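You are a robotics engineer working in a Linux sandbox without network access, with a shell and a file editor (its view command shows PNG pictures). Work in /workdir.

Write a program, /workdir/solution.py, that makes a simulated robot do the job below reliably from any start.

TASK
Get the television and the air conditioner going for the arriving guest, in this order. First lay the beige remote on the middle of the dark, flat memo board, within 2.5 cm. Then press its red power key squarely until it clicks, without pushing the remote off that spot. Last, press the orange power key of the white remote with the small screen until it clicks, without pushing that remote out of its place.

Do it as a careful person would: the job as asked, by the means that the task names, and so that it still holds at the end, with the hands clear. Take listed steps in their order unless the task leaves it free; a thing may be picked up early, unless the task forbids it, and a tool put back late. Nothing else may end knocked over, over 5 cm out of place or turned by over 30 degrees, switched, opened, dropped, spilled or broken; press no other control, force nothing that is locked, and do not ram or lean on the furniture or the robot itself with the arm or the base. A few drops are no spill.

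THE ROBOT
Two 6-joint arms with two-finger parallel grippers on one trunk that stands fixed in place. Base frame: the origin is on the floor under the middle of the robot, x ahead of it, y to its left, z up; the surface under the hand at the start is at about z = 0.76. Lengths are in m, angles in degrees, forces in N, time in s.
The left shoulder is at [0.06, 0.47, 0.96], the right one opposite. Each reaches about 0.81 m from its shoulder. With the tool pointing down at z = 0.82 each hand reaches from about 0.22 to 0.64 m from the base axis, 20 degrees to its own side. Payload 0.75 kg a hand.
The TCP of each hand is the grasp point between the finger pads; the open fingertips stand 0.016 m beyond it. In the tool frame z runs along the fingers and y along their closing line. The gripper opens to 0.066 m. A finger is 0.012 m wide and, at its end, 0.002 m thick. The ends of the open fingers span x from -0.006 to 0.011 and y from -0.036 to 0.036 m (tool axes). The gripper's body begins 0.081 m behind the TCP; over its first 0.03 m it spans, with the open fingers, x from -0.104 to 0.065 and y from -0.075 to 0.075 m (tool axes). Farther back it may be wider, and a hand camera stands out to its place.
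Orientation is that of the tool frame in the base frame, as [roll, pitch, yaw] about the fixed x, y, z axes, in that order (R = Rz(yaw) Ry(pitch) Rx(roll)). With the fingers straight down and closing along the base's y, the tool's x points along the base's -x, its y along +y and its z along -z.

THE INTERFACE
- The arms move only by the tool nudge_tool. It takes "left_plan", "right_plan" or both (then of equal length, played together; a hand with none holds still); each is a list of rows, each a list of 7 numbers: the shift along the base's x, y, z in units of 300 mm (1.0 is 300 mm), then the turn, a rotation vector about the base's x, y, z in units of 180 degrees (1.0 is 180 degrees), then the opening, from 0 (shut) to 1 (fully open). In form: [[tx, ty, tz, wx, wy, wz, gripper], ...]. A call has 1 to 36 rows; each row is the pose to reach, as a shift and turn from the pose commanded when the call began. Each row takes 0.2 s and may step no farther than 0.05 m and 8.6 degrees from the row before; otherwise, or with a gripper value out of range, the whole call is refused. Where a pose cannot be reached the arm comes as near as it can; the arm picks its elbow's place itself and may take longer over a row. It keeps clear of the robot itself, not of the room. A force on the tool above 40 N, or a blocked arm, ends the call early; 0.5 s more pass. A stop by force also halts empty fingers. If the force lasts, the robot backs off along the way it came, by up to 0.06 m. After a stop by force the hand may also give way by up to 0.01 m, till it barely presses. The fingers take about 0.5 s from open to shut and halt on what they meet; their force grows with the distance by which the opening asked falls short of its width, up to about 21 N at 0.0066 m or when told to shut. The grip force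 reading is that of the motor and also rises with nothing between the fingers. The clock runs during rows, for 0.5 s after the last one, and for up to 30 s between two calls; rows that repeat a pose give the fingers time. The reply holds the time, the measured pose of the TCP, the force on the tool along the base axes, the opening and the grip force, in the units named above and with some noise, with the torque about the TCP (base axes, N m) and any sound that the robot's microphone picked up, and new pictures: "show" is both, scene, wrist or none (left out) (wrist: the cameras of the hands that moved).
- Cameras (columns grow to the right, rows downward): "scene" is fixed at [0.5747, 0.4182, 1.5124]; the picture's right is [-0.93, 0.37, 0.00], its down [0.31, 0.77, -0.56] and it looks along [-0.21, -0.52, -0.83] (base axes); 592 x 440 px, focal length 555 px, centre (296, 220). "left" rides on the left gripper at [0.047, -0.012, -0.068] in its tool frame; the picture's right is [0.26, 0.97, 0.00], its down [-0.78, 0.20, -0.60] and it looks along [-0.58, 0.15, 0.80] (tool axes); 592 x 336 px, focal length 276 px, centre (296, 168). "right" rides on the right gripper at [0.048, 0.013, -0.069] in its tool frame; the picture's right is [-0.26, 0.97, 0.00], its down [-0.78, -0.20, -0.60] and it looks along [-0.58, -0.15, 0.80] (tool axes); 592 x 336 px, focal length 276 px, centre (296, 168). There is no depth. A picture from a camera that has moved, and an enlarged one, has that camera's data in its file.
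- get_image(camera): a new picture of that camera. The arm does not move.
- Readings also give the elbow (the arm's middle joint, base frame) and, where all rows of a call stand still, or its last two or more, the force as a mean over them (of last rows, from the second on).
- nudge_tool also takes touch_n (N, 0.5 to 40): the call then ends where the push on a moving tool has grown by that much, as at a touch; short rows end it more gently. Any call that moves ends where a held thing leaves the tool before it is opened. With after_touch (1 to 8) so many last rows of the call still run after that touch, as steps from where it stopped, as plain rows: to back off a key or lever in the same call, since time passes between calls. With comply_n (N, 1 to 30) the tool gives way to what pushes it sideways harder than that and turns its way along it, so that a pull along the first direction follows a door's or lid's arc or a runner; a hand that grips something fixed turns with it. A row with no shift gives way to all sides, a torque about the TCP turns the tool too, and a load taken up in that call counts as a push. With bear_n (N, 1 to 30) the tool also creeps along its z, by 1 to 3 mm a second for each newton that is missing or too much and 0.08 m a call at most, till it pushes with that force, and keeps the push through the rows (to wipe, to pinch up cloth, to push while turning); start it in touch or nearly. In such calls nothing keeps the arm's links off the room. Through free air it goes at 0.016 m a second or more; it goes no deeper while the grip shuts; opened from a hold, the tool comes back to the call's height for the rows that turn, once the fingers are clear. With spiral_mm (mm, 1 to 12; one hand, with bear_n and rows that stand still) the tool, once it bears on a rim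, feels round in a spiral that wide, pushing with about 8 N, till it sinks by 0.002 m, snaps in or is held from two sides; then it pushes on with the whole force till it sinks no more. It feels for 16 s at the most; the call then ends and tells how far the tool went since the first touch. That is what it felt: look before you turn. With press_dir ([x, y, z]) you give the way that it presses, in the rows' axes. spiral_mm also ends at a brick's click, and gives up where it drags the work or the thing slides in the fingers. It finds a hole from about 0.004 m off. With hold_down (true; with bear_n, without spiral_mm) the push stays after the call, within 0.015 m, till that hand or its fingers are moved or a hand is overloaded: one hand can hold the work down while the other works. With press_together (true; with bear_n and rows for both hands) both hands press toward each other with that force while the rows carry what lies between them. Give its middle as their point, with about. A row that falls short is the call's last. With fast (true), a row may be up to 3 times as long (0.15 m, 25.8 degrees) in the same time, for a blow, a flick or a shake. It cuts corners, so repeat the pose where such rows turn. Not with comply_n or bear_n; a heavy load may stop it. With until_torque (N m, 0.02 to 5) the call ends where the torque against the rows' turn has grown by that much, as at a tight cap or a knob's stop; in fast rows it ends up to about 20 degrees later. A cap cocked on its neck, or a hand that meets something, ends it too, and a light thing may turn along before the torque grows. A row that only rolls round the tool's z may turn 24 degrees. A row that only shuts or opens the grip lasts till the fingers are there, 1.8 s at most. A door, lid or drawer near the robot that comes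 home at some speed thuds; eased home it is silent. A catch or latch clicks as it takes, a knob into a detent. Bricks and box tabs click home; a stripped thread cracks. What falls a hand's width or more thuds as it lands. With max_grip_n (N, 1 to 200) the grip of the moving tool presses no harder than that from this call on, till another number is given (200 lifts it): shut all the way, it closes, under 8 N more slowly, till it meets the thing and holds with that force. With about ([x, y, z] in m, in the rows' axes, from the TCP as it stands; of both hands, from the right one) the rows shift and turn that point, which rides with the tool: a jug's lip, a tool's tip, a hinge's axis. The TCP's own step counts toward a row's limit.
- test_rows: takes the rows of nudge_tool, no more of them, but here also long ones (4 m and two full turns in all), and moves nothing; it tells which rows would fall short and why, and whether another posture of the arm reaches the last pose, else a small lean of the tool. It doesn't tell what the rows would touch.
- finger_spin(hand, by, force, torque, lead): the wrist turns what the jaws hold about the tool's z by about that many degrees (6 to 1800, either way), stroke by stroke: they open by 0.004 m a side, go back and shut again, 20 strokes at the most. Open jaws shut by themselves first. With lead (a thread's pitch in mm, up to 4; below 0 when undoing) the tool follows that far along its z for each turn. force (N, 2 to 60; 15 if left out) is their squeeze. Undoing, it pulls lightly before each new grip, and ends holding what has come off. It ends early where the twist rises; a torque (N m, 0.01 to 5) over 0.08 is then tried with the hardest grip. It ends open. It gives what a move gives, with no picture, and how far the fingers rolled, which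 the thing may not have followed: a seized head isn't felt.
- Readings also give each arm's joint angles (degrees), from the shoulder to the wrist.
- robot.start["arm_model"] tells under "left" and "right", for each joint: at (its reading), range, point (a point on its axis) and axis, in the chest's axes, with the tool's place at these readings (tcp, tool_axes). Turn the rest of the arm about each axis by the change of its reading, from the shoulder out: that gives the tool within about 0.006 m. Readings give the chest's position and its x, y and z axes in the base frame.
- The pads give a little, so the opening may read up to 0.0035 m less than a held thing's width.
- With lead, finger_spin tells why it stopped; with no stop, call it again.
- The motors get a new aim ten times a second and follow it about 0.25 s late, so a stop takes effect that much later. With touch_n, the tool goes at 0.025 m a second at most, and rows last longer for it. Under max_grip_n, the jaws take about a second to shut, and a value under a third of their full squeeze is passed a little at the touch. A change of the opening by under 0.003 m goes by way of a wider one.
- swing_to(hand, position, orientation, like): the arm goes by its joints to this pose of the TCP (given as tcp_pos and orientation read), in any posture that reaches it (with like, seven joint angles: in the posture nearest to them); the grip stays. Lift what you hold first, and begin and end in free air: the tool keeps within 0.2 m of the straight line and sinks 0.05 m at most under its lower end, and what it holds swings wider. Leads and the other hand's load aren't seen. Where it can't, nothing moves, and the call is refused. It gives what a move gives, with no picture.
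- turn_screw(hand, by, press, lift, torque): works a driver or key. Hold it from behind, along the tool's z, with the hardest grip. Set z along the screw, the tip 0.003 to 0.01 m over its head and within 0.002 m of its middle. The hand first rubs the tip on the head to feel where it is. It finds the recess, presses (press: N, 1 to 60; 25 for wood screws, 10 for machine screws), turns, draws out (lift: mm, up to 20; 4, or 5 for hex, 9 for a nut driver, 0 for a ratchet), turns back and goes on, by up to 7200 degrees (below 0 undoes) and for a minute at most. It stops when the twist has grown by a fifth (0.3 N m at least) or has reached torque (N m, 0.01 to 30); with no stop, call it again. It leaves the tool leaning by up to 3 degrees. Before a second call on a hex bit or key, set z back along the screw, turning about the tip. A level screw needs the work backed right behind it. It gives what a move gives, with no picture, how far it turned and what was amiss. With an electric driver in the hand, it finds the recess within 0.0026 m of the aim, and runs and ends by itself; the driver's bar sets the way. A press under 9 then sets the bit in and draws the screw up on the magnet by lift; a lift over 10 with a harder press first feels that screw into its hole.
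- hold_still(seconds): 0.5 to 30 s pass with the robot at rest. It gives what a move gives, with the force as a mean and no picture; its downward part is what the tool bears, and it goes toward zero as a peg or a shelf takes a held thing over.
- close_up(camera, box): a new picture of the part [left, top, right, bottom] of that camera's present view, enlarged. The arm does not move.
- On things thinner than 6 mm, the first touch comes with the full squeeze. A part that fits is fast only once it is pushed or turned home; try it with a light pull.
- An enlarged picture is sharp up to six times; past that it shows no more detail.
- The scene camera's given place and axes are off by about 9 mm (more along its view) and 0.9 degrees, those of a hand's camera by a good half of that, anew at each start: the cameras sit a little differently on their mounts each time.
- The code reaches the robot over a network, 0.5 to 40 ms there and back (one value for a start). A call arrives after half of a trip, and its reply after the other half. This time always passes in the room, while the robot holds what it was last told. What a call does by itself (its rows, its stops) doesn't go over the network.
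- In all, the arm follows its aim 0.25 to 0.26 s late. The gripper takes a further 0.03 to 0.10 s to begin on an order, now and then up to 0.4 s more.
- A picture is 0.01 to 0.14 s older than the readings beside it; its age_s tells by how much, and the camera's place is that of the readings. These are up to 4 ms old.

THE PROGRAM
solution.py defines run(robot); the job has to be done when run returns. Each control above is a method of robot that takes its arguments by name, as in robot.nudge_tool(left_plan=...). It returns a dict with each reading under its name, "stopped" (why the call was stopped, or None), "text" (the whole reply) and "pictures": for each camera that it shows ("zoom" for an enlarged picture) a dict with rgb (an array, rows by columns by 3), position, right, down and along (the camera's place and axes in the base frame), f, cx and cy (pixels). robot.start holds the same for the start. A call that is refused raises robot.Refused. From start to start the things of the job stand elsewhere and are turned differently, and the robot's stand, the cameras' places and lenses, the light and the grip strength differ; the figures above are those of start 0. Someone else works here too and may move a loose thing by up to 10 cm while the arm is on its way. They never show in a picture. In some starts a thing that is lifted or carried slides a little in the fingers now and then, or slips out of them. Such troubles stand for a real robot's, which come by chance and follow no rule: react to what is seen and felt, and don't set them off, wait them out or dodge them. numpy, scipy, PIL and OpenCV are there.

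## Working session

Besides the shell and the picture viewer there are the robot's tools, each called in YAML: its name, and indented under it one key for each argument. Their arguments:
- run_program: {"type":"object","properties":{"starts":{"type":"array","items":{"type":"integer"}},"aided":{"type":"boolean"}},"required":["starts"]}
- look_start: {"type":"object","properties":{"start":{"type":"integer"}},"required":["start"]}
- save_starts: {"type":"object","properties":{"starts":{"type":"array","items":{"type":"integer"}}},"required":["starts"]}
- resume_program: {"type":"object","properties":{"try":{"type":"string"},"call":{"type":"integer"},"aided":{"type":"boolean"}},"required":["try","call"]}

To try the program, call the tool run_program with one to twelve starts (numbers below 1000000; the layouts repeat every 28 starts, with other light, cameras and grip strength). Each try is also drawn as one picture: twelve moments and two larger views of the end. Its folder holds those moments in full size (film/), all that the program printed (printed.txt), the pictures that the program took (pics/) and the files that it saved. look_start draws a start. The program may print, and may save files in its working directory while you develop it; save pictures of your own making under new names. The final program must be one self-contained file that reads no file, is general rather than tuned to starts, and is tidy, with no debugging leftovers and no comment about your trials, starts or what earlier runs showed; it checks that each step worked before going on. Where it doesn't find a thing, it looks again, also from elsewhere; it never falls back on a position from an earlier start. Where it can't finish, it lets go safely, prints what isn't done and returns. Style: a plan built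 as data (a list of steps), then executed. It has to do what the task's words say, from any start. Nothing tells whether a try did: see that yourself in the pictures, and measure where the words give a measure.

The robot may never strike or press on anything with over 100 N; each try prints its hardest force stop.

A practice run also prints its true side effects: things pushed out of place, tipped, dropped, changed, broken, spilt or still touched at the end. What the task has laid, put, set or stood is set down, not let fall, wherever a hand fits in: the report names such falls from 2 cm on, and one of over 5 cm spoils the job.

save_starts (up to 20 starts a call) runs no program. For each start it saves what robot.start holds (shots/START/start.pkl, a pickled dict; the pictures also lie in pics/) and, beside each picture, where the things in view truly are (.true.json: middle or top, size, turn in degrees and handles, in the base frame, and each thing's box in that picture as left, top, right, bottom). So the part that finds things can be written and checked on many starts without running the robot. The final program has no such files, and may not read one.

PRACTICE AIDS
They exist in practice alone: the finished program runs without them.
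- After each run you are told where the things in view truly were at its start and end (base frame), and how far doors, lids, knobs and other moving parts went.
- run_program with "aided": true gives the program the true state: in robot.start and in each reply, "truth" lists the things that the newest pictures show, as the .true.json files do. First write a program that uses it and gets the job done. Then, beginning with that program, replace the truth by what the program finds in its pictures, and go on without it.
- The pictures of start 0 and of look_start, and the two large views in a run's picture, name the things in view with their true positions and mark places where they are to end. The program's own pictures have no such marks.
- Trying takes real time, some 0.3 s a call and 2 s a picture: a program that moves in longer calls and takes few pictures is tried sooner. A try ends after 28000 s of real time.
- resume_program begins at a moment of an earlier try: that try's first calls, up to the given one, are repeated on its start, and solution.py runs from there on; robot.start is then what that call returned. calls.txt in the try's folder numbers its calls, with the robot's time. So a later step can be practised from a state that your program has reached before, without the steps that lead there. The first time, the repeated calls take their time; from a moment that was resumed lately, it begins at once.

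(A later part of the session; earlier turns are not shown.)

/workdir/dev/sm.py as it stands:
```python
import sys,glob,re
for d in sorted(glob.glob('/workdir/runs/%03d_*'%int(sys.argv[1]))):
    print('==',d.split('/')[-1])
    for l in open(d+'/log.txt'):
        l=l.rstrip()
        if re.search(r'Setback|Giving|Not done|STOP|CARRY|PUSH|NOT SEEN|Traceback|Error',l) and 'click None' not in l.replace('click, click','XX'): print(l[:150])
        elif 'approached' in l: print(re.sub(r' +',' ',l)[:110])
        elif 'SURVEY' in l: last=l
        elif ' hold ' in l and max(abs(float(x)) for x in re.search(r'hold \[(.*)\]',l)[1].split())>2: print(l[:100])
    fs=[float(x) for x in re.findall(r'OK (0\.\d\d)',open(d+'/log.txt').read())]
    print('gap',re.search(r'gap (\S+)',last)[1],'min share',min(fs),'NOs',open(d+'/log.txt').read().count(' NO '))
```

run_program:
  starts: [29,30,32,33]
  aided: true

```text
start 29: the program ran to its end; ended at 292 s after 147 calls; force stops 0; side effects: none; picture: runs/020_start29/film.png
truly, at the start (base frame, m): TV remote middle [0.627, -0.203, 0.768], turned 90.0 degrees; memo board middle [0.578, -0.064, 0.764], turned -66.0 degrees; TV power key middle [0.69, -0.214, 0.776], slid to -0.0 (shut 0.0, open 0.002); air conditioner power key middle [0.473, 0.075, 0.778], slid to -0.0 (shut 0.0, open 0.002); air conditioner remote middle [0.5, 0.09, 0.769], turned -78.0 degrees; lid middle [0.35, 0.12, 0.931], turned 70.0 degrees; lid middle [0.345, 0.19, 0.931], turned 85.0 degrees; water bottle middle [0.35, 0.12, 0.847], turned 70.0 degrees; lid middle [0.35, 0.26, 0.931], turned 100.0 degrees; water bottle middle [0.345, 0.19, 0.847], turned 85.0 degrees; night light middle [0.315, -0.04, 0.835], turned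 90.0 degrees; water bottle middle [0.35, 0.26, 0.847], turned 100.0 degrees; sleep key middle [0.448, 0.089, 0.778], slid to -0.0 (shut 0.0, open 0.002); display light key middle [0.452, 0.07, 0.778], slid to -0.0 (shut 0.0, open 0.002); mode key middle [0.469, 0.093, 0.778], slid to -0.0 (shut 0.0, open 0.002); lid middle [0.345, 0.33, 0.931], turned 115.0 degrees
truly, at the end (base frame, m): TV remote middle [0.579, -0.063, 0.775], turned -55.0 degrees; memo board middle [0.578, -0.064, 0.764], turned -66.0 degrees; TV power key middle [0.521, -0.09, 0.784], slid to -0.0 (shut 0.0, open 0.002); air conditioner power key middle [0.473, 0.075, 0.778], slid to -0.0 (shut 0.0, open 0.002); air conditioner remote middle [0.5, 0.09, 0.769], turned -78.0 degrees; lid middle [0.345, 0.33, 0.931], turned 115.0 degrees; lid middle [0.355, 0.44, 0.867], turned 90.0 degrees; lid middle [0.35, 0.26, 0.931], turned 100.0 degrees; tea tin middle [0.355, 0.44, 0.816], turned 90.0 degrees; water bottle middle [0.345, 0.33, 0.847], turned 115.0 degrees; lid middle [0.345, 0.19, 0.931], turned 85.0 degrees; water bottle middle [0.35, 0.26, 0.847], turned 100.0 degrees; water bottle middle [0.345, 0.19, 0.847], turned 85.0 degrees; lid middle [0.35, 0.12, 0.931], turned 70.0 degrees; wooden tray middle [0.46, -0.515, 0.791], turned 90.0 degrees
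truly, parts that move: TV power key slides from 0 (shut) to 2 (open) mm: -0 at the start, -0 to 1.5 on the way, -0 at the end; air conditioner power key slides from 0 (shut) to 2 (open) mm: -0 at the start, -0 to 1.5 on the way, -0 at the end; sleep key slides from 0 (shut) to 2 (open) mm: -0 at the start, -0 to -0 on the way, -0 at the end; display light key slides from 0 (shut) to 2 (open) mm: -0 at the start, -0 to -0 on the way, -0 at the end; mode key slides from 0 (shut) to 2 (open) mm: -0 at the start, -0 to -0 on the way, -0 at the end; TV remote key 7 slides from 0 (shut) to 2 (open) mm: -0 at the start, -0 to -0 on the way, -0 at the end; TV remote key 4 slides from 0 (shut) to 2 (open) mm: -0 at the start, -0 to -0 on the way, -0 at the end; TV remote key 5 slides from 0 (shut) to 2 (open) mm: -0 at the start, -0 to -0 on the way, -0 at the end
Done: the beige remote lies on the memo board and both power keys have clicked.

start 30: the program ran to its end; ended at 300 s after 151 calls; force stops 0; side effects: none; picture: runs/020_start30/film.png
truly, at the start (base frame, m): TV remote middle [0.614, -0.207, 0.768], turned 90.0 degrees; memo board middle [0.54, -0.062, 0.764], turned 112.0 degrees; TV power key middle [0.677, -0.218, 0.776], slid to -0.0 (shut 0.0, open 0.002); air conditioner power key middle [0.585, 0.075, 0.778], slid to -0.0 (shut 0.0, open 0.002); air conditioner remote middle [0.612, 0.091, 0.769], turned -76.0 degrees; lid middle [0.35, 0.17, 0.931], turned 70.0 degrees; lid middle [0.345, 0.24, 0.931], turned 85.0 degrees; night light middle [0.315, 0.01, 0.835], turned 90.0 degrees; water bottle middle [0.35, 0.17, 0.847], turned 70.0 degrees; lid middle [0.35, 0.31, 0.931], turned 100.0 degrees; water bottle middle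 [0.345, 0.24, 0.847], turned 85.0 degrees; water bottle middle [0.35, 0.31, 0.847], turned 100.0 degrees; sleep key middle [0.56, 0.088, 0.778], slid to -0.0 (shut 0.0, open 0.002); display light key middle [0.565, 0.069, 0.778], slid to -0.0 (shut 0.0, open 0.002); mode key middle [0.581, 0.093, 0.778], slid to -0.0 (shut 0.0, open 0.002); fan speed key middle [0.599, 0.098, 0.778], slid to -0.0 (shut 0.0, open 0.002)
truly, at the end (base frame, m): TV remote middle [0.539, -0.06, 0.775], turned -58.0 degrees; memo board middle [0.54, -0.062, 0.764], turned 112.0 degrees; TV power key middle [0.48, -0.085, 0.784], slid to -0.0 (shut 0.0, open 0.002); air conditioner power key middle [0.586, 0.074, 0.778], slid to -0.0 (shut 0.0, open 0.002); air conditioner remote middle [0.613, 0.091, 0.769], turned -76.0 degrees; lid middle [0.345, 0.24, 0.931], turned 85.0 degrees; water bottle middle [0.35, 0.31, 0.847], turned 100.0 degrees; lid middle [0.35, 0.17, 0.931], turned 70.0 degrees; water bottle middle [0.345, 0.24, 0.847], turned 85.0 degrees; wooden tray middle [0.46, -0.465, 0.791], turned 90.0 degrees; water bottle middle [0.35, 0.17, 0.847], turned 70.0 degrees
truly, parts that move: TV power key slides from 0 (shut) to 2 (open) mm: -0 at the start, -0 to 1.5 on the way, -0 at the end; air conditioner power key slides from 0 (shut) to 2 (open) mm: -0 at the start, -0 to 1.5 on the way, -0 at the end; sleep key slides from 0 (shut) to 2 (open) mm: -0 at the start, -0 to -0 on the way, -0 at the end; display light key slides from 0 (shut) to 2 (open) mm: -0 at the start, -0 to -0 on the way, -0 at the end; mode key slides from 0 (shut) to 2 (open) mm: -0 at the start, -0 to -0 on the way, -0 at the end; fan speed key slides from 0 (shut) to 2 (open) mm: -0 at the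 start, -0 to -0 on the way, -0 at the end; volume down key slides from 0 (shut) to 2 (open) mm: -0 at the start, -0 to -0 on the way, -0 at the end; last channel key slides from 0 (shut) to 2 (open) mm: -0 at the start, -0 to -0 on the way, -0 at the end
Done: the beige remote lies on the memo board and both power keys have clicked.

start 32: the program ran to its end; ended at 208 s after 104 calls; force stops 0; side effects: none; picture: runs/020_start32/film.png
truly, at the start (base frame, m): TV remote middle [0.595, -0.106, 0.768], turned 90.0 degrees; memo board middle [0.462, 0.011, 0.764], turned -111.0 degrees; air conditioner power key middle [0.563, 0.174, 0.778], slid to -0.0 (shut 0.0, open 0.002); air conditioner remote middle [0.532, 0.168, 0.769], turned 84.0 degrees; lid middle [0.35, 0.22, 0.931], turned 70.0 degrees; lid middle [0.345, 0.29, 0.931], turned 85.0 degrees; water bottle middle [0.35, 0.22, 0.847], turned 70.0 degrees; lid middle [0.35, 0.36, 0.931], turned 100.0 degrees; water bottle middle [0.345, 0.29, 0.847], turned 85.0 degrees; night light middle [0.315, 0.06, 0.835], turned 90.0 degrees; water bottle middle [0.35, 0.36, 0.847], turned 100.0 degrees; lid middle [0.345, 0.43, 0.931], turned 115.0 degrees; cooler key middle [0.523, 0.159, 0.778], slid to -0.0 (shut 0.0, open 0.002); warmer key middle [0.525, 0.178, 0.778], slid to -0.0 (shut 0.0, open 0.002); fan speed key middle [0.542, 0.157, 0.778], slid to -0.0 (shut 0.0, open 0.002); swing key middle [0.544, 0.176, 0.778], slid to -0.0 (shut 0.0, open 0.002)
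truly, at the end (base frame, m): TV remote middle [0.466, 0.012, 0.775], turned 129.0 degrees; memo board middle [0.462, 0.011, 0.764], turned -111.0 degrees; TV power key middle [0.522, 0.044, 0.784], slid to -0.0 (shut 0.0, open 0.002); air conditioner power key middle [0.563, 0.174, 0.778], slid to -0.0 (shut 0.0, open 0.002); air conditioner remote middle [0.532, 0.168, 0.769], turned 84.0 degrees; lid middle [0.345, 0.43, 0.931], turned 115.0 degrees; lid middle [0.35, 0.36, 0.931], turned 100.0 degrees; lid middle [0.355, 0.54, 0.867], turned 90.0 degrees; lid middle [0.345, 0.29, 0.931], turned 85.0 degrees; water bottle middle [0.345, 0.43, 0.847], turned 115.0 degrees; water bottle middle [0.35, 0.36, 0.847], turned 100.0 degrees; tea tin middle [0.355, 0.54, 0.816], turned 90.0 degrees; lid middle [0.35, 0.22, 0.931], turned 70.0 degrees; water bottle middle [0.345, 0.29, 0.847], turned 85.0 degrees; water bottle middle [0.35, 0.22, 0.847], turned 70.0 degrees; mug middle [0.42, 0.67, 0.807], turned 60.0 degrees
truly, parts that move: air conditioner power key slides from 0 (shut) to 2 (open) mm: -0 at the start, -0 to 1.5 on the way, -0 at the end; cooler key slides from 0 (shut) to 2 (open) mm: -0 at the start, -0 to -0 on the way, -0 at the end; warmer key slides from 0 (shut) to 2 (open) mm: -0 at the start, -0 to -0 on the way, -0 at the end; fan speed key slides from 0 (shut) to 2 (open) mm: -0 at the start, -0 to -0 on the way, -0 at the end; swing key slides from 0 (shut) to 2 (open) mm: -0 at the start, -0 to -0 on the way, -0 at the end; TV power key slides from 0 (shut) to 2 (open) mm: -0 at the start, -0 to 1.5 on the way, -0 at the end; TV remote key 0 slides from 0 (shut) to 2 (open) mm: -0 at the start, -0 to -0 on the way, -0 at the end; channel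 down key slides from 0 (shut) to 2 (open) mm: -0 at the start, -0 to -0 on the way, -0 at the end
Done: the beige remote lies on the memo board and both power keys have clicked.

start 33: the program ran to its end; ended at 213 s after 108 calls; force stops 0; side effects: none; picture: runs/020_start33/film.png
truly, at the start (base frame, m): TV remote middle [0.6, -0.193, 0.768], turned 90.0 degrees; memo board middle [0.516, -0.063, 0.764], turned 114.0 degrees; air conditioner power key middle [0.53, 0.083, 0.778], slid to -0.0 (shut 0.0, open 0.002); air conditioner remote middle [0.499, 0.076, 0.769], turned 85.0 degrees; lid middle [0.4, 0.17, 0.931], turned 70.0 degrees; night light middle [0.365, 0.01, 0.835], turned 90.0 degrees; water bottle middle [0.4, 0.17, 0.847], turned 70.0 degrees; lid middle [0.395, 0.24, 0.931], turned 85.0 degrees; TV remote key 0 middle [0.564, -0.193, 0.776], slid to -0.0 (shut 0.0, open 0.002); water bottle middle [0.395, 0.24, 0.847], turned 85.0 degrees; cooler key middle [0.49, 0.067, 0.778], slid to -0.0 (shut 0.0, open 0.002); warmer key middle [0.492, 0.086, 0.778], slid to -0.0 (shut 0.0, open 0.002); TV remote key 8 middle [0.581, -0.193, 0.776], slid to -0.0 (shut 0.0, open 0.002); TV remote key 7 middle [0.581, -0.182, 0.776], slid to -0.0 (shut 0.0, open 0.002); fan speed key middle [0.509, 0.066, 0.778], slid to -0.0 (shut 0.0, open 0.002); TV remote key 6 middle [0.598, -0.205, 0.776], slid to -0.0 (shut 0.0, open 0.002)
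truly, at the end (base frame, m): TV remote middle [0.518, -0.061, 0.775], turned 75.0 degrees; memo board middle [0.516, -0.063, 0.764], turned 114.0 degrees; TV power key middle [0.576, -0.087, 0.784], slid to -0.0 (shut 0.0, open 0.002); air conditioner power key middle [0.531, 0.082, 0.778], slid to -0.0 (shut 0.0, open 0.002); air conditioner remote middle [0.5, 0.075, 0.769], turned 85.0 degrees; lid middle [0.395, 0.38, 0.931], turned 115.0 degrees; lid middle [0.4, 0.31, 0.931], turned 100.0 degrees; lid middle [0.405, 0.49, 0.867], turned 90.0 degrees; water bottle middle [0.395, 0.38, 0.847], turned 115.0 degrees; lid middle [0.395, 0.24, 0.931], turned 85.0 degrees; tea tin middle [0.405, 0.49, 0.816], turned 90.0 degrees; water bottle middle [0.4, 0.31, 0.847], turned 100.0 degrees; lid middle [0.4, 0.17, 0.931], turned 70.0 degrees; water bottle middle [0.395, 0.24, 0.847], turned 85.0 degrees
truly, parts that move: air conditioner power key slides from 0 (shut) to 2 (open) mm: -0 at the start, -0 to 1.5 on the way, -0 at the end; TV remote key 0 slides from 0 (shut) to 2 (open) mm: -0 at the start, -0 to -0 on the way, -0 at the end; cooler key slides from 0 (shut) to 2 (open) mm: -0 at the start, -0 to -0 on the way, -0 at the end; warmer key slides from 0 (shut) to 2 (open) mm: -0 at the start, -0 to -0 on the way, -0 at the end; TV remote key 8 slides from 0 (shut) to 2 (open) mm: -0 at the start, -0 to -0 on the way, -0 at the end; TV remote key 7 slides from 0 (shut) to 2 (open) mm: -0 at the start, -0 to -0 on the way, -0 at the end; fan speed key slides from 0 (shut) to 2 (open) mm: -0 at the start, -0 to -0 on the way, -0 at the end; TV remote key 6 slides from 0 (shut) to 2 (open) mm: -0 at the start, -0 to -0 on the way, -0 at the end
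Done: the beige remote lies on the memo board and both power keys have clicked.
```

```bash
cd /workdir && python3 dev/sm.py 20
```

```text
== 020_start29
[21 47] CARRY 3s right cost 27 along -10 lean 20 roll 0 -> [ 480. -200.] yaw -40 lift 26 last False
[29 75] approached right beige remote slant 20 joints [ 28.3 64.1 44.4 -10.6 55.7 34.8]
[65 121] CARRY 3s right cost 11 along 10 lean 25 roll 0 -> [570.4 -63.8] yaw -146 lift 26 last True
[73 149] approached right beige remote slant 25 joints [ 22.4 61.7 50.7 22.9 82.1 -123.8]
[83 159]   hold [-0.6  2.8 -0.1  0.3  0.   1.1] 0.0373
[114 222] approached right beige remote slant 14 joints [39. 60.2 47.4 1.8 59.4 -4.2]
[135 264] approached left white remote slant 10 joints [-43.4 57.1 53.8 -1.2 58.1 3.8]
gap 1.2 min share 0.83 NOs 0
== 020_start30
[22 49] CARRY 3s right cost 34 along -10 lean 16 roll -6 -> [ 460. -200.] yaw 0 lift 26 last False
[30 76] approached right beige remote slant 16 joints [ 30.8 65.7 40. -14.9 63.8 36.5]
[64 120] CARRY 3s right cost 10 along -0 lean 20 roll 0 -> [536.7 -71.1] yaw -147 lift 26 last True
[73 154] approached right beige remote slant 20 joints [ 30.8 60.6 51.1 9.8 84. -149.5]
[86 167]   hold [-0.3  2.8  0.4 -0.5 -0.  -0. ] 0.0375
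[118 232] approached right beige remote slant 10 joints [43.1 56. 54.9 -0.9 57.2 0.3]
[139 273] approached left white remote slant 26 joints [-36. 66.1 39.5 -5.3 47.6 8.3]
gap 2.2 min share 0.9 NOs 0
== 020_start32
[21 47] CARRY 2s right cost 15 along -10 lean 25 roll 0 -> [461.6  -0. ] yaw 39 lift 26 last True
[29 73] approached right beige remote slant 25 joints [ 39.1 65.3 43.5 -16.8 51.1 47. ]
[46 95]   hold [ 1.2  0.1  1.  -0.1  3.5 -0.5] 0.0373
[71 142] approached left beige remote slant 18 joints [-42. 65.2 38.3 -1.6 59.1 3.5]
[90 179] approached left white remote slant 10 joints [-29.9 61.6 44.4 -1.3 65. 0.1]
gap 4.8 min share 0.83 NOs 0
== 020_start33
[22 49] CARRY 1s right cost 12 along -10 lean 20 roll 0 -> [502.7 -62.5] yaw -16 lift 26 last True
[30 74] approached right beige remote slant 20 joints [ 30.2 59. 54.4 -11.1 50.7 36.1]
[72 142] approached right beige remote slant 22 joints [36.7 64.5 40.5 -1.7 52.8 7.3]
[94 183] approached left white remote slant 18 joints [-38.8 62.6 44.5 -1.3 56.8 7.8]
gap 2.7 min share 0.86 NOs 0
```

run_program:
  starts: [35,36,37,38,39,40,41,42,43,45]
  aided: true

```text
start 35: the program ran to its end; ended at 602 s after 327 calls; force stops 0; side effects: none; picture: runs/021_start35/film.png
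truly, at the start (base frame, m): TV remote middle [0.606, -0.095, 0.768], turned 90.0 degrees; memo board middle [0.466, 0.052, 0.764], turned 16.0 degrees; TV power key middle [0.669, -0.106, 0.776], slid to -0.0 (shut 0.0, open 0.002); air conditioner power key middle [0.573, 0.207, 0.778], slid to -0.0 (shut 0.0, open 0.002); air conditioner remote middle [0.542, 0.205, 0.769], turned 76.0 degrees; lid middle [0.4, 0.27, 0.931], turned 70.0 degrees; night light middle [0.365, 0.11, 0.835], turned 90.0 degrees; lid middle [0.395, 0.34, 0.931], turned 85.0 degrees; water bottle middle [0.4, 0.27, 0.847], turned 70.0 degrees; water bottle middle [0.395, 0.34, 0.847], turned 85.0 degrees; lid middle [0.4, 0.41, 0.931], turned 100.0 degrees; wooden tray middle [0.51, -0.365, 0.791], turned 90.0 degrees; TV remote key 7 middle [0.587, -0.084, 0.776], slid to -0.0 (shut 0.0, open 0.002); cooler key middle [0.532, 0.198, 0.778], slid to -0.0 (shut 0.0, open 0.002); TV remote key 4 middle [0.604, -0.084, 0.776], slid to -0.0 (shut 0.0, open 0.002); warmer key middle [0.536, 0.216, 0.778], slid to -0.0 (shut 0.0, open 0.002)
truly, at the end (base frame, m): TV remote middle [0.466, 0.052, 0.775], turned 165.0 degrees; memo board middle [0.466, 0.052, 0.764], turned 16.0 degrees; TV power key middle [0.492, 0.11, 0.784], slid to -0.0 (shut 0.0, open 0.002); air conditioner power key middle [0.575, 0.206, 0.778], slid to -0.0 (shut 0.0, open 0.002); air conditioner remote middle [0.543, 0.204, 0.769], turned 76.0 degrees; lid middle [0.4, 0.41, 0.931], turned 100.0 degrees; lid middle [0.395, 0.34, 0.931], turned 85.0 degrees; lid middle [0.4, 0.27, 0.931], turned 70.0 degrees; water bottle middle [0.395, 0.48, 0.847], turned 115.0 degrees; water bottle middle [0.4, 0.41, 0.847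], turned 100.0 degrees; water bottle middle [0.395, 0.34, 0.847], turned 85.0 degrees; water bottle middle [0.4, 0.27, 0.847], turned 70.0 degrees
truly, parts that move: TV power key slides from 0 (shut) to 2 (open) mm: -0 at the start, -0 to 1.5 on the way, -0 at the end; air conditioner power key slides from 0 (shut) to 2 (open) mm: -0 at the start, -0 to 1.5 on the way, -0 at the end; TV remote key 7 slides from 0 (shut) to 2 (open) mm: -0 at the start, -0 to -0 on the way, -0 at the end; cooler key slides from 0 (shut) to 2 (open) mm: -0 at the start, -0 to -0 on the way, -0 at the end; TV remote key 4 slides from 0 (shut) to 2 (open) mm: -0 at the start, -0 to -0 on the way, -0 at the end; warmer key slides from 0 (shut) to 2 (open) mm: -0 at the start, -0 to -0 on the way, -0 at the end; fan speed key slides from 0 (shut) to 2 (open) mm: -0 at the start, -0 to -0 on the way, -0 at the end; swing key slides from 0 (shut) to 2 (open) mm: -0 at the start, -0 to -0 on the way, -0 at the end
Done: the beige remote lies on the memo board and both power keys have clicked.

start 36: the program ran to its end; ended at 290 s after 146 calls; force stops 0; side effects: none; picture: runs/021_start36/film.png
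truly, at the start (base frame, m): TV remote middle [0.598, -0.217, 0.768], turned 90.0 degrees; memo board middle [0.636, -0.098, 0.764], turned 77.0 degrees; TV power key middle [0.661, -0.228, 0.776], slid to -0.0 (shut 0.0, open 0.002); air conditioner power key middle [0.544, 0.055, 0.778], slid to -0.0 (shut 0.0, open 0.002); air conditioner remote middle [0.514, 0.046, 0.769], turned 90.0 degrees; lid middle [0.35, 0.12, 0.931], turned 70.0 degrees; lid middle [0.345, 0.19, 0.931], turned 85.0 degrees; lid middle [0.35, 0.26, 0.931], turned 100.0 degrees; water bottle middle [0.35, 0.12, 0.847], turned 70.0 degrees; water bottle middle [0.345, 0.19, 0.847], turned 85.0 degrees; night light middle [0.315, -0.04, 0.835], turned 90.0 degrees; water bottle middle [0.35, 0.26, 0.847], turned 100.0 degrees; wooden tray middle [0.46, -0.515, 0.791], turned 90.0 degrees; water bottle middle [0.345, 0.33, 0.847], turned 115.0 degrees; warmer key middle [0.506, 0.056, 0.778], slid to -0.0 (shut 0.0, open 0.002); cooler key middle [0.506, 0.037, 0.778], slid to -0.0 (shut 0.0, open 0.002)
truly, at the end (base frame, m): TV remote middle [0.639, -0.096, 0.775], turned -54.0 degrees; memo board middle [0.636, -0.098, 0.764], turned 77.0 degrees; TV power key middle [0.582, -0.124, 0.784], slid to -0.0 (shut 0.0, open 0.002); air conditioner power key middle [0.545, 0.055, 0.778], slid to -0.0 (shut 0.0, open 0.002); air conditioner remote middle [0.515, 0.045, 0.769], turned 90.0 degrees; lid middle [0.35, 0.26, 0.931], turned 100.0 degrees; water bottle middle [0.345, 0.33, 0.847], turned 115.0 degrees; lid middle [0.345, 0.19, 0.931], turned 85.0 degrees; water bottle middle [0.35, 0.26, 0.847], turned 100.0 degrees; water bottle middle [0.345, 0.19, 0.847], turned 85.0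 degrees; lid middle [0.35, 0.12, 0.931], turned 70.0 degrees; wooden tray middle [0.46, -0.515, 0.791], turned 90.0 degrees
truly, parts that move: TV power key slides from 0 (shut) to 2 (open) mm: -0 at the start, -0 to 1.5 on the way, -0 at the end; air conditioner power key slides from 0 (shut) to 2 (open) mm: -0 at the start, -0 to 1.5 on the way, -0 at the end; warmer key slides from 0 (shut) to 2 (open) mm: -0 at the start, -0 to -0 on the way, -0 at the end; cooler key slides from 0 (shut) to 2 (open) mm: -0 at the start, -0 to -0 on the way, -0 at the end; swing key slides from 0 (shut) to 2 (open) mm: -0 at the start, -0 to -0 on the way, -0 at the end; TV remote key 0 slides from 0 (shut) to 2 (open) mm: -0 at the start, -0 to -0 on the way, -0 at the end; TV remote key 7 slides from 0 (shut) to 2 (open) mm: -0 at the start, -0 to -0 on the way, -0 at the end; TV remote key 8 slides from 0 (shut) to 2 (open) mm: -0 at the start, -0 to -0 on the way, -0 at the end
Done: the beige remote lies on the memo board and both power keys have clicked.

start 37: the program ran to its end; ended at 421 s after 218 calls; force stops 0; side effects: none; picture: runs/021_start37/film.png
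truly, at the start (base frame, m): TV remote middle [0.597, -0.104, 0.768], turned 90.0 degrees; memo board middle [0.532, -0.004, 0.764], turned 91.0 degrees; air conditioner power key middle [0.599, 0.123, 0.778], slid to -0.0 (shut 0.0, open 0.002); air conditioner remote middle [0.568, 0.125, 0.769], turned 69.0 degrees; lid middle [0.35, 0.22, 0.931], turned 70.0 degrees; lid middle [0.345, 0.29, 0.931], turned 85.0 degrees; night light middle [0.315, 0.06, 0.835], turned 90.0 degrees; water bottle middle [0.35, 0.22, 0.847], turned 70.0 degrees; water bottle middle [0.345, 0.29, 0.847], turned 85.0 degrees; lid middle [0.35, 0.36, 0.931], turned 100.0 degrees; water bottle middle [0.35, 0.36, 0.847], turned 100.0 degrees; wooden tray middle [0.46, -0.415, 0.791], turned 90.0 degrees; cooler key middle [0.557, 0.119, 0.778], slid to -0.0 (shut 0.0, open 0.002); warmer key middle [0.564, 0.137, 0.778], slid to -0.0 (shut 0.0, open 0.002); fan speed key middle [0.575, 0.112, 0.778], slid to -0.0 (shut 0.0, open 0.002); water bottle middle [0.345, 0.43, 0.847], turned 115.0 degrees
truly, at the end (base frame, m): TV remote middle [0.531, 0.0, 0.775], turned -41.0 degrees; memo board middle [0.532, -0.004, 0.764], turned 91.0 degrees; TV power key middle [0.482, -0.041, 0.784], slid to -0.0 (shut 0.0, open 0.002); air conditioner power key middle [0.6, 0.123, 0.778], slid to -0.0 (shut 0.0, open 0.002); air conditioner remote middle [0.568, 0.125, 0.769], turned 69.0 degrees; lid middle [0.35, 0.22, 0.931], turned 70.0 degrees; water bottle middle [0.35, 0.22, 0.847], turned 70.0 degrees; wooden tray middle [0.46, -0.415, 0.791], turned 90.0 degrees
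truly, parts that move: air conditioner power key slides from 0 (shut) to 2 (open) mm: -0 at the start, -0 to 1.5 on the way, -0 at the end; cooler key slides from 0 (shut) to 2 (open) mm: -0 at the start, -0 to -0 on the way, -0 at the end; warmer key slides from 0 (shut) to 2 (open) mm: -0 at the start, -0 to -0 on the way, -0 at the end; fan speed key slides from 0 (shut) to 2 (open) mm: -0 at the start, -0 to -0 on the way, -0 at the end; swing key slides from 0 (shut) to 2 (open) mm: -0 at the start, -0 to -0 on the way, -0 at the end; TV power key slides from 0 (shut) to 2 (open) mm: -0 at the start, -0 to 1.5 on the way, -0 at the end; TV remote key 0 slides from 0 (shut) to 2 (open) mm: -0 at the start, -0 to -0 on the way, -0 at the end; TV remote key 8 slides from 0 (shut) to 2 (open) mm: -0 at the start, -0 to -0 on the way, -0 at the end
Setback: the right arm was stopped: stopped in row 2 (right hand): the held thing left the tool; the commanded pose is now the measured one
Done: the beige remote lies on the memo board and both power keys have clicked.

start 38: the program ran to its end; ended at 360 s after 159 calls; force stops 0; side effects: none; picture: runs/021_start38/film.png
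truly, at the start (base frame, m): TV remote middle [0.562, -0.103, 0.768], turned 90.0 degrees; memo board middle [0.48, 0.002, 0.764], turned 90.0 degrees; air conditioner power key middle [0.581, 0.099, 0.778], slid to -0.0 (shut 0.0, open 0.002); air conditioner remote middle [0.612, 0.107, 0.769], turned -93.0 degrees; lid middle [0.35, 0.22, 0.931], turned 70.0 degrees; lid middle [0.345, 0.29, 0.931], turned 85.0 degrees; water bottle middle [0.35, 0.22, 0.847], turned 70.0 degrees; night light middle [0.315, 0.06, 0.835], turned 90.0 degrees; water bottle middle [0.345, 0.29, 0.847], turned 85.0 degrees; water bottle middle [0.35, 0.36, 0.847], turned 100.0 degrees; sleep key middle [0.562, 0.119, 0.778], slid to -0.0 (shut 0.0, open 0.002); display light key middle [0.561, 0.1, 0.778], slid to -0.0 (shut 0.0, open 0.002); mode key middle [0.583, 0.118, 0.778], slid to -0.0 (shut 0.0, open 0.002); fan speed key middle [0.601, 0.117, 0.778], slid to -0.0 (shut 0.0, open 0.002); swing key middle [0.6, 0.098, 0.778], slid to -0.0 (shut 0.0, open 0.002); cooler key middle [0.62, 0.116, 0.778], slid to -0.0 (shut 0.0, open 0.002)
truly, at the end (base frame, m): TV remote middle [0.483, 0.004, 0.775], turned 150.0 degrees; memo board middle [0.48, 0.002, 0.764], turned 90.0 degrees; TV power key middle [0.524, 0.053, 0.784], slid to -0.0 (shut 0.0, open 0.002); air conditioner power key middle [0.581, 0.099, 0.778], slid to -0.0 (shut 0.0, open 0.002); air conditioner remote middle [0.612, 0.107, 0.769], turned -93.0 degrees; lid middle [0.345, 0.29, 0.931], turned 85.0 degrees; water bottle middle [0.35, 0.36, 0.847], turned 100.0 degrees; lid middle [0.35, 0.22, 0.931], turned 70.0 degrees; water bottle middle [0.345, 0.29, 0.847], turned 85.0 degrees; water bottle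 middle [0.35, 0.22, 0.847], turned 70.0 degrees; wooden tray middle [0.46, -0.415, 0.791], turned 90.0 degrees
truly, parts that move: air conditioner power key slides from 0 (shut) to 2 (open) mm: -0 at the start, -0 to 1.5 on the way, -0 at the end; sleep key slides from 0 (shut) to 2 (open) mm: -0 at the start, -0 to -0 on the way, -0 at the end; display light key slides from 0 (shut) to 2 (open) mm: -0 at the start, -0 to -0 on the way, -0 at the end; mode key slides from 0 (shut) to 2 (open) mm: -0 at the start, -0 to -0 on the way, -0 at the end; fan speed key slides from 0 (shut) to 2 (open) mm: -0 at the start, -0 to -0 on the way, -0 at the end; swing key slides from 0 (shut) to 2 (open) mm: -0 at the start, -0 to -0 on the way, -0 at the end; cooler key slides from 0 (shut) to 2 (open) mm: -0 at the start, -0 to -0 on the way, -0 at the end; TV power key slides from 0 (shut) to 2 (open) mm: -0 at the start, -0 to 1.5 on the way, -0 at the end
Setback: the beige remote isn't where it was
Setback: the beige remote isn't where it was
Done: the beige remote lies on the memo board and both power keys have clicked.

start 39: the program ran to its end; ended at 265 s after 127 calls; force stops 0; side effects: none; picture: runs/021_start39/film.png
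truly, at the start (base frame, m): TV remote middle [0.487, -0.198, 0.768], turned 90.0 degrees; memo board middle [0.512, -0.061, 0.764], turned 71.0 degrees; TV power key middle [0.55, -0.209, 0.776], slid to -0.0 (shut 0.0, open 0.002); air conditioner power key middle [0.514, 0.123, 0.778], slid to -0.0 (shut 0.0, open 0.002); air conditioner remote middle [0.483, 0.125, 0.769], turned 70.0 degrees; lid middle [0.35, 0.17, 0.931], turned 70.0 degrees; night light middle [0.315, 0.01, 0.835], turned 90.0 degrees; lid middle [0.345, 0.24, 0.931], turned 85.0 degrees; TV remote key 0 middle [0.451, -0.198, 0.776], slid to -0.0 (shut 0.0, open 0.002); TV remote key 9 middle [0.468, -0.21, 0.776], slid to -0.0 (shut 0.0, open 0.002); water bottle middle [0.35, 0.17, 0.847], turned 70.0 degrees; TV remote key 8 middle [0.468, -0.198, 0.776], slid to -0.0 (shut 0.0, open 0.002); TV remote key 6 middle [0.485, -0.21, 0.776], slid to -0.0 (shut 0.0, open 0.002); TV remote key 7 middle [0.468, -0.187, 0.776], slid to -0.0 (shut 0.0, open 0.002); TV remote key 5 middle [0.485, -0.198, 0.776], slid to -0.0 (shut 0.0, open 0.002); TV remote key 4 middle [0.485, -0.187, 0.776], slid to -0.0 (shut 0.0, open 0.002)
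truly, at the end (base frame, m): TV remote middle [0.519, -0.063, 0.775], turned -90.0 degrees; memo board middle [0.512, -0.061, 0.764], turned 70.0 degrees; TV power key middle [0.456, -0.053, 0.784], slid to -0.0 (shut 0.0, open 0.002); air conditioner power key middle [0.514, 0.123, 0.778], slid to -0.0 (shut 0.0, open 0.002); air conditioner remote middle [0.483, 0.125, 0.769], turned 70.0 degrees; lid middle [0.35, 0.31, 0.931], turned 100.0 degrees; lid middle [0.345, 0.24, 0.931], turned 85.0 degrees; lid middle [0.35, 0.17, 0.931], turned 70.0 degrees; water bottle middle [0.345, 0.24, 0.847], turned 85.0 degrees; wooden tray middle [0.46, -0.465, 0.791], turned 90.0 degrees; water bottle middle [0.35, 0.17, 0.847], turned 70.0 degrees
truly, parts that move: TV power key slides from 0 (shut) to 2 (open) mm: -0 at the start, -0 to 1.5 on the way, -0 at the end; air conditioner power key slides from 0 (shut) to 2 (open) mm: -0 at the start, -0 to 1.5 on the way, -0 at the end; TV remote key 0 slides from 0 (shut) to 2 (open) mm: -0 at the start, -0 to -0 on the way, -0 at the end; TV remote key 9 slides from 0 (shut) to 2 (open) mm: -0 at the start, -0 to -0 on the way, -0 at the end; TV remote key 8 slides from 0 (shut) to 2 (open) mm: -0 at the start, -0 to -0 on the way, -0 at the end; TV remote key 6 slides from 0 (shut) to 2 (open) mm: -0 at the start, -0 to -0 on the way, -0 at the end; TV remote key 7 slides from 0 (shut) to 2 (open) mm: -0 at the start, -0 to -0 on the way, -0 at the end; TV remote key 5 slides from 0 (shut) to 2 (open) mm: -0 at the start, -0 to -0 on the way, -0 at the end
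Done: the beige remote lies on the memo board and both power keys have clicked.

start 40: the program ran to its end; ended at 263 s after 123 calls; force stops 0; side effects: none; picture: runs/021_start40/film.png
truly, at the start (base frame, m): TV remote middle [0.409, -0.186, 0.768], turned 90.0 degrees; memo board middle [0.527, -0.039, 0.764], turned -74.0 degrees; TV power key middle [0.472, -0.197, 0.776], slid to -0.0 (shut 0.0, open 0.002); air conditioner power key middle [0.512, 0.139, 0.778], slid to -0.0 (shut 0.0, open 0.002); air conditioner remote middle [0.487, 0.12, 0.769], turned 109.0 degrees; lid middle [0.35, 0.17, 0.931], turned 70.0 degrees; lid middle [0.345, 0.24, 0.931], turned 85.0 degrees; lid middle [0.35, 0.31, 0.931], turned 100.0 degrees; water bottle middle [0.35, 0.17, 0.847], turned 70.0 degrees; water bottle middle [0.345, 0.24, 0.847], turned 85.0 degrees; night light middle [0.315, 0.01, 0.835], turned 90.0 degrees; TV remote key 0 middle [0.373, -0.186, 0.776], slid to -0.0 (shut 0.0, open 0.002); TV remote key 7 middle [0.39, -0.175, 0.776], slid to -0.0 (shut 0.0, open 0.002); TV remote key 8 middle [0.39, -0.186, 0.776], slid to -0.0 (shut 0.0, open 0.002); TV remote key 9 middle [0.39, -0.198, 0.776], slid to -0.0 (shut 0.0, open 0.002); TV remote key 4 middle [0.407, -0.175, 0.776], slid to -0.0 (shut 0.0, open 0.002)
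truly, at the end (base frame, m): TV remote middle [0.529, -0.038, 0.775], turned -53.0 degrees; memo board middle [0.527, -0.039, 0.764], turned -74.0 degrees; TV power key middle [0.472, -0.067, 0.784], slid to -0.0 (shut 0.0, open 0.002); air conditioner power key middle [0.513, 0.138, 0.778], slid to -0.0 (shut 0.0, open 0.002); air conditioner remote middle [0.487, 0.12, 0.769], turned 109.0 degrees; lid middle [0.345, 0.38, 0.931], turned 115.0 degrees; lid middle [0.35, 0.31, 0.931], turned 100.0 degrees; lid middle [0.355, 0.49, 0.867], turned 90.0 degrees; water bottle middle [0.345, 0.38, 0.847], turned 115.0 degrees; lid middle [0.345, 0.24, 0.931], turned 85.0 degrees; tea tin middle [0.355, 0.49, 0.816], turned 90.0 degrees; water bottle middle [0.35, 0.31, 0.847], turned 100.0 degrees; lid middle [0.35, 0.17, 0.931], turned 70.0 degrees; water bottle middle [0.345, 0.24, 0.847], turned 85.0 degrees; mug middle [0.42, 0.62, 0.807], turned 60.0 degrees; wooden tray middle [0.46, -0.465, 0.791], turned 90.0 degrees
truly, parts that move: TV power key slides from 0 (shut) to 2 (open) mm: -0 at the start, -0 to 1.5 on the way, -0 at the end; air conditioner power key slides from 0 (shut) to 2 (open) mm: -0 at the start, -0 to 1.5 on the way, -0 at the end; TV remote key 0 slides from 0 (shut) to 2 (open) mm: -0 at the start, -0 to -0 on the way, -0 at the end; TV remote key 7 slides from 0 (shut) to 2 (open) mm: -0 at the start, -0 to -0 on the way, -0 at the end; TV remote key 8 slides from 0 (shut) to 2 (open) mm: -0 at the start, -0 to -0 on the way, -0 at the end; TV remote key 9 slides from 0 (shut) to 2 (open) mm: -0 at the start, -0 to -0 on the way, -0 at the end; TV remote key 4 slides from 0 (shut) to 2 (open) mm: -0 at the start, -0 to -0 on the way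, -0 at the end; warmer key slides from 0 (shut) to 2 (open) mm: -0 at the start, -0 to -0 on the way, -0 at the end
Done: the beige remote lies on the memo board and both power keys have clicked.

start 41: the program ran to its end; ended at 289 s after 147 calls; force stops 0; side effects: none; picture: runs/021_start41/film.png
truly, at the start (base frame, m): TV remote middle [0.566, -0.132, 0.768], turned 90.0 degrees; memo board middle [0.52, 0.0, 0.764], turned 90.0 degrees; TV power key middle [0.629, -0.142, 0.776], slid to -0.0 (shut 0.0, open 0.002); air conditioner power key middle [0.55, 0.132, 0.778], slid to -0.0 (shut 0.0, open 0.002); air conditioner remote middle [0.525, 0.151, 0.769], turned 35.0 degrees; lid middle [0.35, 0.22, 0.931], turned 70.0 degrees; night light middle [0.315, 0.06, 0.835], turned 90.0 degrees; lid middle [0.345, 0.29, 0.931], turned 85.0 degrees; water bottle middle [0.35, 0.22, 0.847], turned 70.0 degrees; water bottle middle [0.345, 0.29, 0.847], turned 85.0 degrees; lid middle [0.35, 0.36, 0.931], turned 100.0 degrees; cooler key middle [0.513, 0.152, 0.778], slid to -0.0 (shut 0.0, open 0.002); fan speed key middle [0.523, 0.137, 0.778], slid to -0.0 (shut 0.0, open 0.002); mode key middle [0.534, 0.121, 0.778], slid to -0.0 (shut 0.0, open 0.002); warmer key middle [0.528, 0.163, 0.778], slid to -0.0 (shut 0.0, open 0.002); swing key middle [0.539, 0.148, 0.778], slid to -0.0 (shut 0.0, open 0.002)
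truly, at the end (base frame, m): TV remote middle [0.523, 0.002, 0.775], turned -50.0 degrees; memo board middle [0.52, 0.0, 0.764], turned 90.0 degrees; TV power key middle [0.468, -0.03, 0.784], slid to -0.0 (shut 0.0, open 0.002); air conditioner power key middle [0.55, 0.131, 0.778], slid to -0.0 (shut 0.0, open 0.002); air conditioner remote middle [0.525, 0.151, 0.769], turned 35.0 degrees; lid middle [0.345, 0.43, 0.931], turned 115.0 degrees; lid middle [0.35, 0.36, 0.931], turned 100.0 degrees; lid middle [0.345, 0.29, 0.931], turned 85.0 degrees; lid middle [0.355, 0.54, 0.867], turned 90.0 degrees; water bottle middle [0.345, 0.43, 0.847], turned 115.0 degrees; water bottle middle [0.35, 0.36, 0.847], turned 100.0 degrees; lid middle [0.35, 0.22, 0.931], turned 70.0 degrees; tea tin middle [0.355, 0.54, 0.816], turned 90.0 degrees; water bottle middle [0.345, 0.29, 0.847], turned 85.0 degrees; water bottle middle [0.35, 0.22, 0.847], turned 70.0 degrees; wooden tray middle [0.46, -0.415, 0.791], turned 90.0 degrees
truly, parts that move: TV power key slides from 0 (shut) to 2 (open) mm: -0 at the start, -0 to 1.5 on the way, -0 at the end; air conditioner power key slides from 0 (shut) to 2 (open) mm: -0 at the start, -0 to 1.5 on the way, -0 at the end; cooler key slides from 0 (shut) to 2 (open) mm: -0 at the start, -0 to -0 on the way, -0 at the end; fan speed key slides from 0 (shut) to 2 (open) mm: -0 at the start, -0 to -0 on the way, -0 at the end; mode key slides from 0 (shut) to 2 (open) mm: -0 at the start, -0 to -0 on the way, -0 at the end; warmer key slides from 0 (shut) to 2 (open) mm: -0 at the start, -0 to -0 on the way, -0 at the end; swing key slides from 0 (shut) to 2 (open) mm: -0 at the start, -0 to -0 on the way, -0 at the end; TV remote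 key 7 slides from 0 (shut) to 2 (open) mm: -0 at the start, -0 to -0 on the way, -0 at the end
Done: the beige remote lies on the memo board and both power keys have clicked.

start 42: the program ran to its end; ended at 217 s after 105 calls; force stops 0; side effects: none; picture: runs/021_start42/film.png
truly, at the start (base frame, m): TV remote middle [0.624, -0.155, 0.768], turned 90.0 degrees; memo board middle [0.432, 0.006, 0.764], turned -66.0 degrees; TV power key middle [0.687, -0.166, 0.776], slid to -0.0 (shut 0.0, open 0.002); air conditioner power key middle [0.615, 0.14, 0.778], slid to -0.0 (shut 0.0, open 0.002); air conditioner remote middle [0.634, 0.115, 0.769], turned -161.0 degrees; lid middle [0.35, 0.22, 0.931], turned 70.0 degrees; lid middle [0.345, 0.29, 0.931], turned 85.0 degrees; water bottle middle [0.35, 0.22, 0.847], turned 70.0 degrees; night light middle [0.315, 0.06, 0.835], turned 90.0 degrees; water bottle middle [0.345, 0.29, 0.847], turned 85.0 degrees; water bottle middle [0.35, 0.36, 0.847], turned 100.0 degrees; display light key middle [0.608, 0.16, 0.778], slid to -0.0 (shut 0.0, open 0.002); swing key middle [0.621, 0.122, 0.778], slid to -0.0 (shut 0.0, open 0.002); sleep key middle [0.626, 0.166, 0.778], slid to -0.0 (shut 0.0, open 0.002); warmer key middle [0.628, 0.104, 0.778], slid to -0.0 (shut 0.0, open 0.002); mode key middle [0.633, 0.146, 0.778], slid to -0.0 (shut 0.0, open 0.002)
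truly, at the end (base frame, m): TV remote middle [0.436, 0.008, 0.775], turned 154.0 degrees; memo board middle [0.432, 0.006, 0.764], turned -66.0 degrees; TV power key middle [0.473, 0.06, 0.784], slid to -0.0 (shut 0.0, open 0.002); air conditioner power key middle [0.616, 0.14, 0.778], slid to -0.0 (shut 0.0, open 0.002); air conditioner remote middle [0.634, 0.115, 0.769], turned -161.0 degrees; lid middle [0.345, 0.29, 0.931], turned 85.0 degrees; water bottle middle [0.35, 0.36, 0.847], turned 100.0 degrees; lid middle [0.35, 0.22, 0.931], turned 70.0 degrees; water bottle middle [0.345, 0.29, 0.847], turned 85.0 degrees; water bottle middle [0.35, 0.22, 0.847], turned 70.0 degrees; wooden tray middle [0.46, -0.415, 0.791], turned 90.0 degrees
truly, parts that move: TV power key slides from 0 (shut) to 2 (open) mm: -0 at the start, -0 to 1.5 on the way, -0 at the end; air conditioner power key slides from 0 (shut) to 2 (open) mm: -0 at the start, -0 to 1.5 on the way, -0 at the end; display light key slides from 0 (shut) to 2 (open) mm: -0 at the start, -0 to -0 on the way, -0 at the end; swing key slides from 0 (shut) to 2 (open) mm: -0 at the start, -0 to -0 on the way, -0 at the end; sleep key slides from 0 (shut) to 2 (open) mm: -0 at the start, -0 to -0 on the way, -0 at the end; warmer key slides from 0 (shut) to 2 (open) mm: -0 at the start, -0 to -0 on the way, -0 at the end; mode key slides from 0 (shut) to 2 (open) mm: -0 at the start, -0 to -0 on the way, -0 at the end; volume down key slides from 0 (shut) to 2 (open) mm: -0 at the start, -0 to -0 on the way, -0 at the end
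Done: the beige remote lies on the memo board and both power keys have clicked.

start 43: the program ran to its end; ended at 218 s after 105 calls; force stops 0; side effects: none; picture: runs/021_start43/film.png
truly, at the start (base frame, m): TV remote middle [0.402, -0.05, 0.768], turned 90.0 degrees; memo board middle [0.509, 0.089, 0.764], turned -49.0 degrees; TV power key middle [0.465, -0.061, 0.776], slid to -0.0 (shut 0.0, open 0.002); air conditioner power key middle [0.491, 0.249, 0.778], slid to -0.0 (shut 0.0, open 0.002); air conditioner remote middle [0.519, 0.263, 0.769], turned -80.0 degrees; lid middle [0.35, 0.32, 0.931], turned 70.0 degrees; night light middle [0.315, 0.16, 0.835], turned 90.0 degrees; water bottle middle [0.35, 0.32, 0.847], turned 70.0 degrees; lid middle [0.345, 0.39, 0.931], turned 85.0 degrees; TV remote key 6 middle [0.4, -0.062, 0.776], slid to -0.0 (shut 0.0, open 0.002); TV remote key 3 middle [0.417, -0.062, 0.776], slid to -0.0 (shut 0.0, open 0.002); channel down key middle [0.438, -0.062, 0.776], slid to -0.0 (shut 0.0, open 0.002); TV remote key 5 middle [0.4, -0.05, 0.776], slid to -0.0 (shut 0.0, open 0.002); TV remote key 2 middle [0.417, -0.05, 0.776], slid to -0.0 (shut 0.0, open 0.002); channel up key middle [0.45, -0.062, 0.776], slid to -0.0 (shut 0.0, open 0.002); last channel key middle [0.438, -0.05, 0.776], slid to -0.0 (shut 0.0, open 0.002)
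truly, at the end (base frame, m): TV remote middle [0.513, 0.088, 0.775], turned 150.0 degrees; memo board middle [0.509, 0.089, 0.764], turned -49.0 degrees; TV power key middle [0.554, 0.137, 0.784], slid to -0.0 (shut 0.0, open 0.002); air conditioner power key middle [0.491, 0.248, 0.778], slid to -0.0 (shut 0.0, open 0.002); air conditioner remote middle [0.519, 0.263, 0.769], turned -80.0 degrees; lid middle [0.35, 0.46, 0.931], turned 100.0 degrees; lid middle [0.345, 0.39, 0.931], turned 85.0 degrees; lid middle [0.35, 0.32, 0.931], turned 70.0 degrees; water bottle middle [0.35, 0.46, 0.847], turned 100.0 degrees; water bottle middle [0.345, 0.53, 0.847], turned 115.0 degrees; water bottle middle [0.345, 0.39, 0.847], turned 85.0 degrees; water bottle middle [0.35, 0.32, 0.847], turned 70.0 degrees; night light middle [0.315, 0.16, 0.835], turned 90.0 degrees; plain slipper middle [0.499, 0.49, 0.775]; slipper sleeve middle [0.5, 0.479, 0.769]
truly, parts that move: TV power key slides from 0 (shut) to 2 (open) mm: -0 at the start, -0 to 1.5 on the way, -0 at the end; air conditioner power key slides from 0 (shut) to 2 (open) mm: -0 at the start, -0 to 1.5 on the way, -0 at the end; TV remote key 6 slides from 0 (shut) to 2 (open) mm: -0 at the start, -0 to -0 on the way, -0 at the end; TV remote key 3 slides from 0 (shut) to 2 (open) mm: -0 at the start, -0 to -0 on the way, -0 at the end; channel down key slides from 0 (shut) to 2 (open) mm: -0 at the start, -0 to -0 on the way, -0 at the end; TV remote key 5 slides from 0 (shut) to 2 (open) mm: -0 at the start, -0 to -0 on the way, -0 at the end; TV remote key 2 slides from 0 (shut) to 2 (open) mm: -0 at the start, -0 to -0 on the way, -0 at the end; channel up key slides from 0 (shut) to 2 (open) mm: -0 at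 the start, -0 to -0 on the way, -0 at the end
Done: the beige remote lies on the memo board and both power keys have clicked.

start 45: the program ran to its end; ended at 235 s after 113 calls; force stops 0; side effects: none; picture: runs/021_start45/film.png
truly, at the start (base frame, m): TV remote middle [0.517, -0.195, 0.768], turned 90.0 degrees; memo board middle [0.44, -0.048, 0.764], turned -59.0 degrees; TV power key middle [0.58, -0.206, 0.776], slid to -0.0 (shut 0.0, open 0.002); air conditioner power key middle [0.596, 0.044, 0.778], slid to -0.0 (shut 0.0, open 0.002); air conditioner remote middle [0.619, 0.022, 0.769], turned -151.0 degrees; lid middle [0.35, 0.17, 0.931], turned 70.0 degrees; lid middle [0.345, 0.24, 0.931], turned 85.0 degrees; TV remote key 9 middle [0.498, -0.207, 0.776], slid to -0.0 (shut 0.0, open 0.002); TV remote key 0 middle [0.481, -0.195, 0.776], slid to -0.0 (shut 0.0, open 0.002); TV remote key 8 middle [0.498, -0.195, 0.776], slid to -0.0 (shut 0.0, open 0.002); night light middle [0.315, 0.01, 0.835], turned 90.0 degrees; TV remote key 5 middle [0.515, -0.195, 0.776], slid to -0.0 (shut 0.0, open 0.002); TV remote key 7 middle [0.498, -0.184, 0.776], slid to -0.0 (shut 0.0, open 0.002); TV remote key 4 middle [0.515, -0.184, 0.776], slid to -0.0 (shut 0.0, open 0.002); channel down key middle [0.553, -0.207, 0.776], slid to -0.0 (shut 0.0, open 0.002); last channel key middle [0.553, -0.195, 0.776], slid to -0.0 (shut 0.0, open 0.002)
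truly, at the end (base frame, m): TV remote middle [0.443, -0.046, 0.775], turned -49.0 degrees; memo board middle [0.44, -0.048, 0.764], turned -59.0 degrees; TV power key middle [0.388, -0.08, 0.784], slid to -0.0 (shut 0.0, open 0.002); air conditioner power key middle [0.597, 0.043, 0.778], slid to -0.0 (shut 0.0, open 0.002); air conditioner remote middle [0.619, 0.022, 0.769], turned -151.0 degrees; lid middle [0.345, 0.38, 0.931], turned 115.0 degrees; lid middle [0.355, 0.49, 0.867], turned 90.0 degrees; lid middle [0.35, 0.31, 0.931], turned 100.0 degrees; water bottle middle [0.345, 0.38, 0.847], turned 115.0 degrees; lid middle [0.345, 0.24, 0.931], turned 85.0 degrees; tea tin middle [0.355, 0.49, 0.816], turned 90.0 degrees; water bottle middle [0.35, 0.31, 0.847], turned 100.0 degrees; lid middle [0.35, 0.17, 0.931], turned 70.0 degrees; water bottle middle [0.345, 0.24, 0.847], turned 85.0 degrees; mug middle [0.42, 0.62, 0.807], turned 60.0 degrees; wooden tray middle [0.46, -0.465, 0.791], turned 90.0 degrees
truly, parts that move: TV power key slides from 0 (shut) to 2 (open) mm: -0 at the start, -0 to 1.5 on the way, -0 at the end; air conditioner power key slides from 0 (shut) to 2 (open) mm: -0 at the start, -0 to 1.5 on the way, -0 at the end; TV remote key 9 slides from 0 (shut) to 2 (open) mm: -0 at the start, -0 to -0 on the way, -0 at the end; TV remote key 0 slides from 0 (shut) to 2 (open) mm: -0 at the start, -0 to -0 on the way, -0 at the end; TV remote key 8 slides from 0 (shut) to 2 (open) mm: -0 at the start, -0 to -0 on the way, -0 at the end; TV remote key 5 slides from 0 (shut) to 2 (open) mm: -0 at the start, -0 to -0 on the way, -0 at the end; TV remote key 7 slides from 0 (shut) to 2 (open) mm: -0 at the start, -0 to -0 on the way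, -0 at the end; TV remote key 4 slides from 0 (shut) to 2 (open) mm: -0 at the start, -0 to -0 on the way, -0 at the end
Done: the beige remote lies on the memo board and both power keys have clicked.
```

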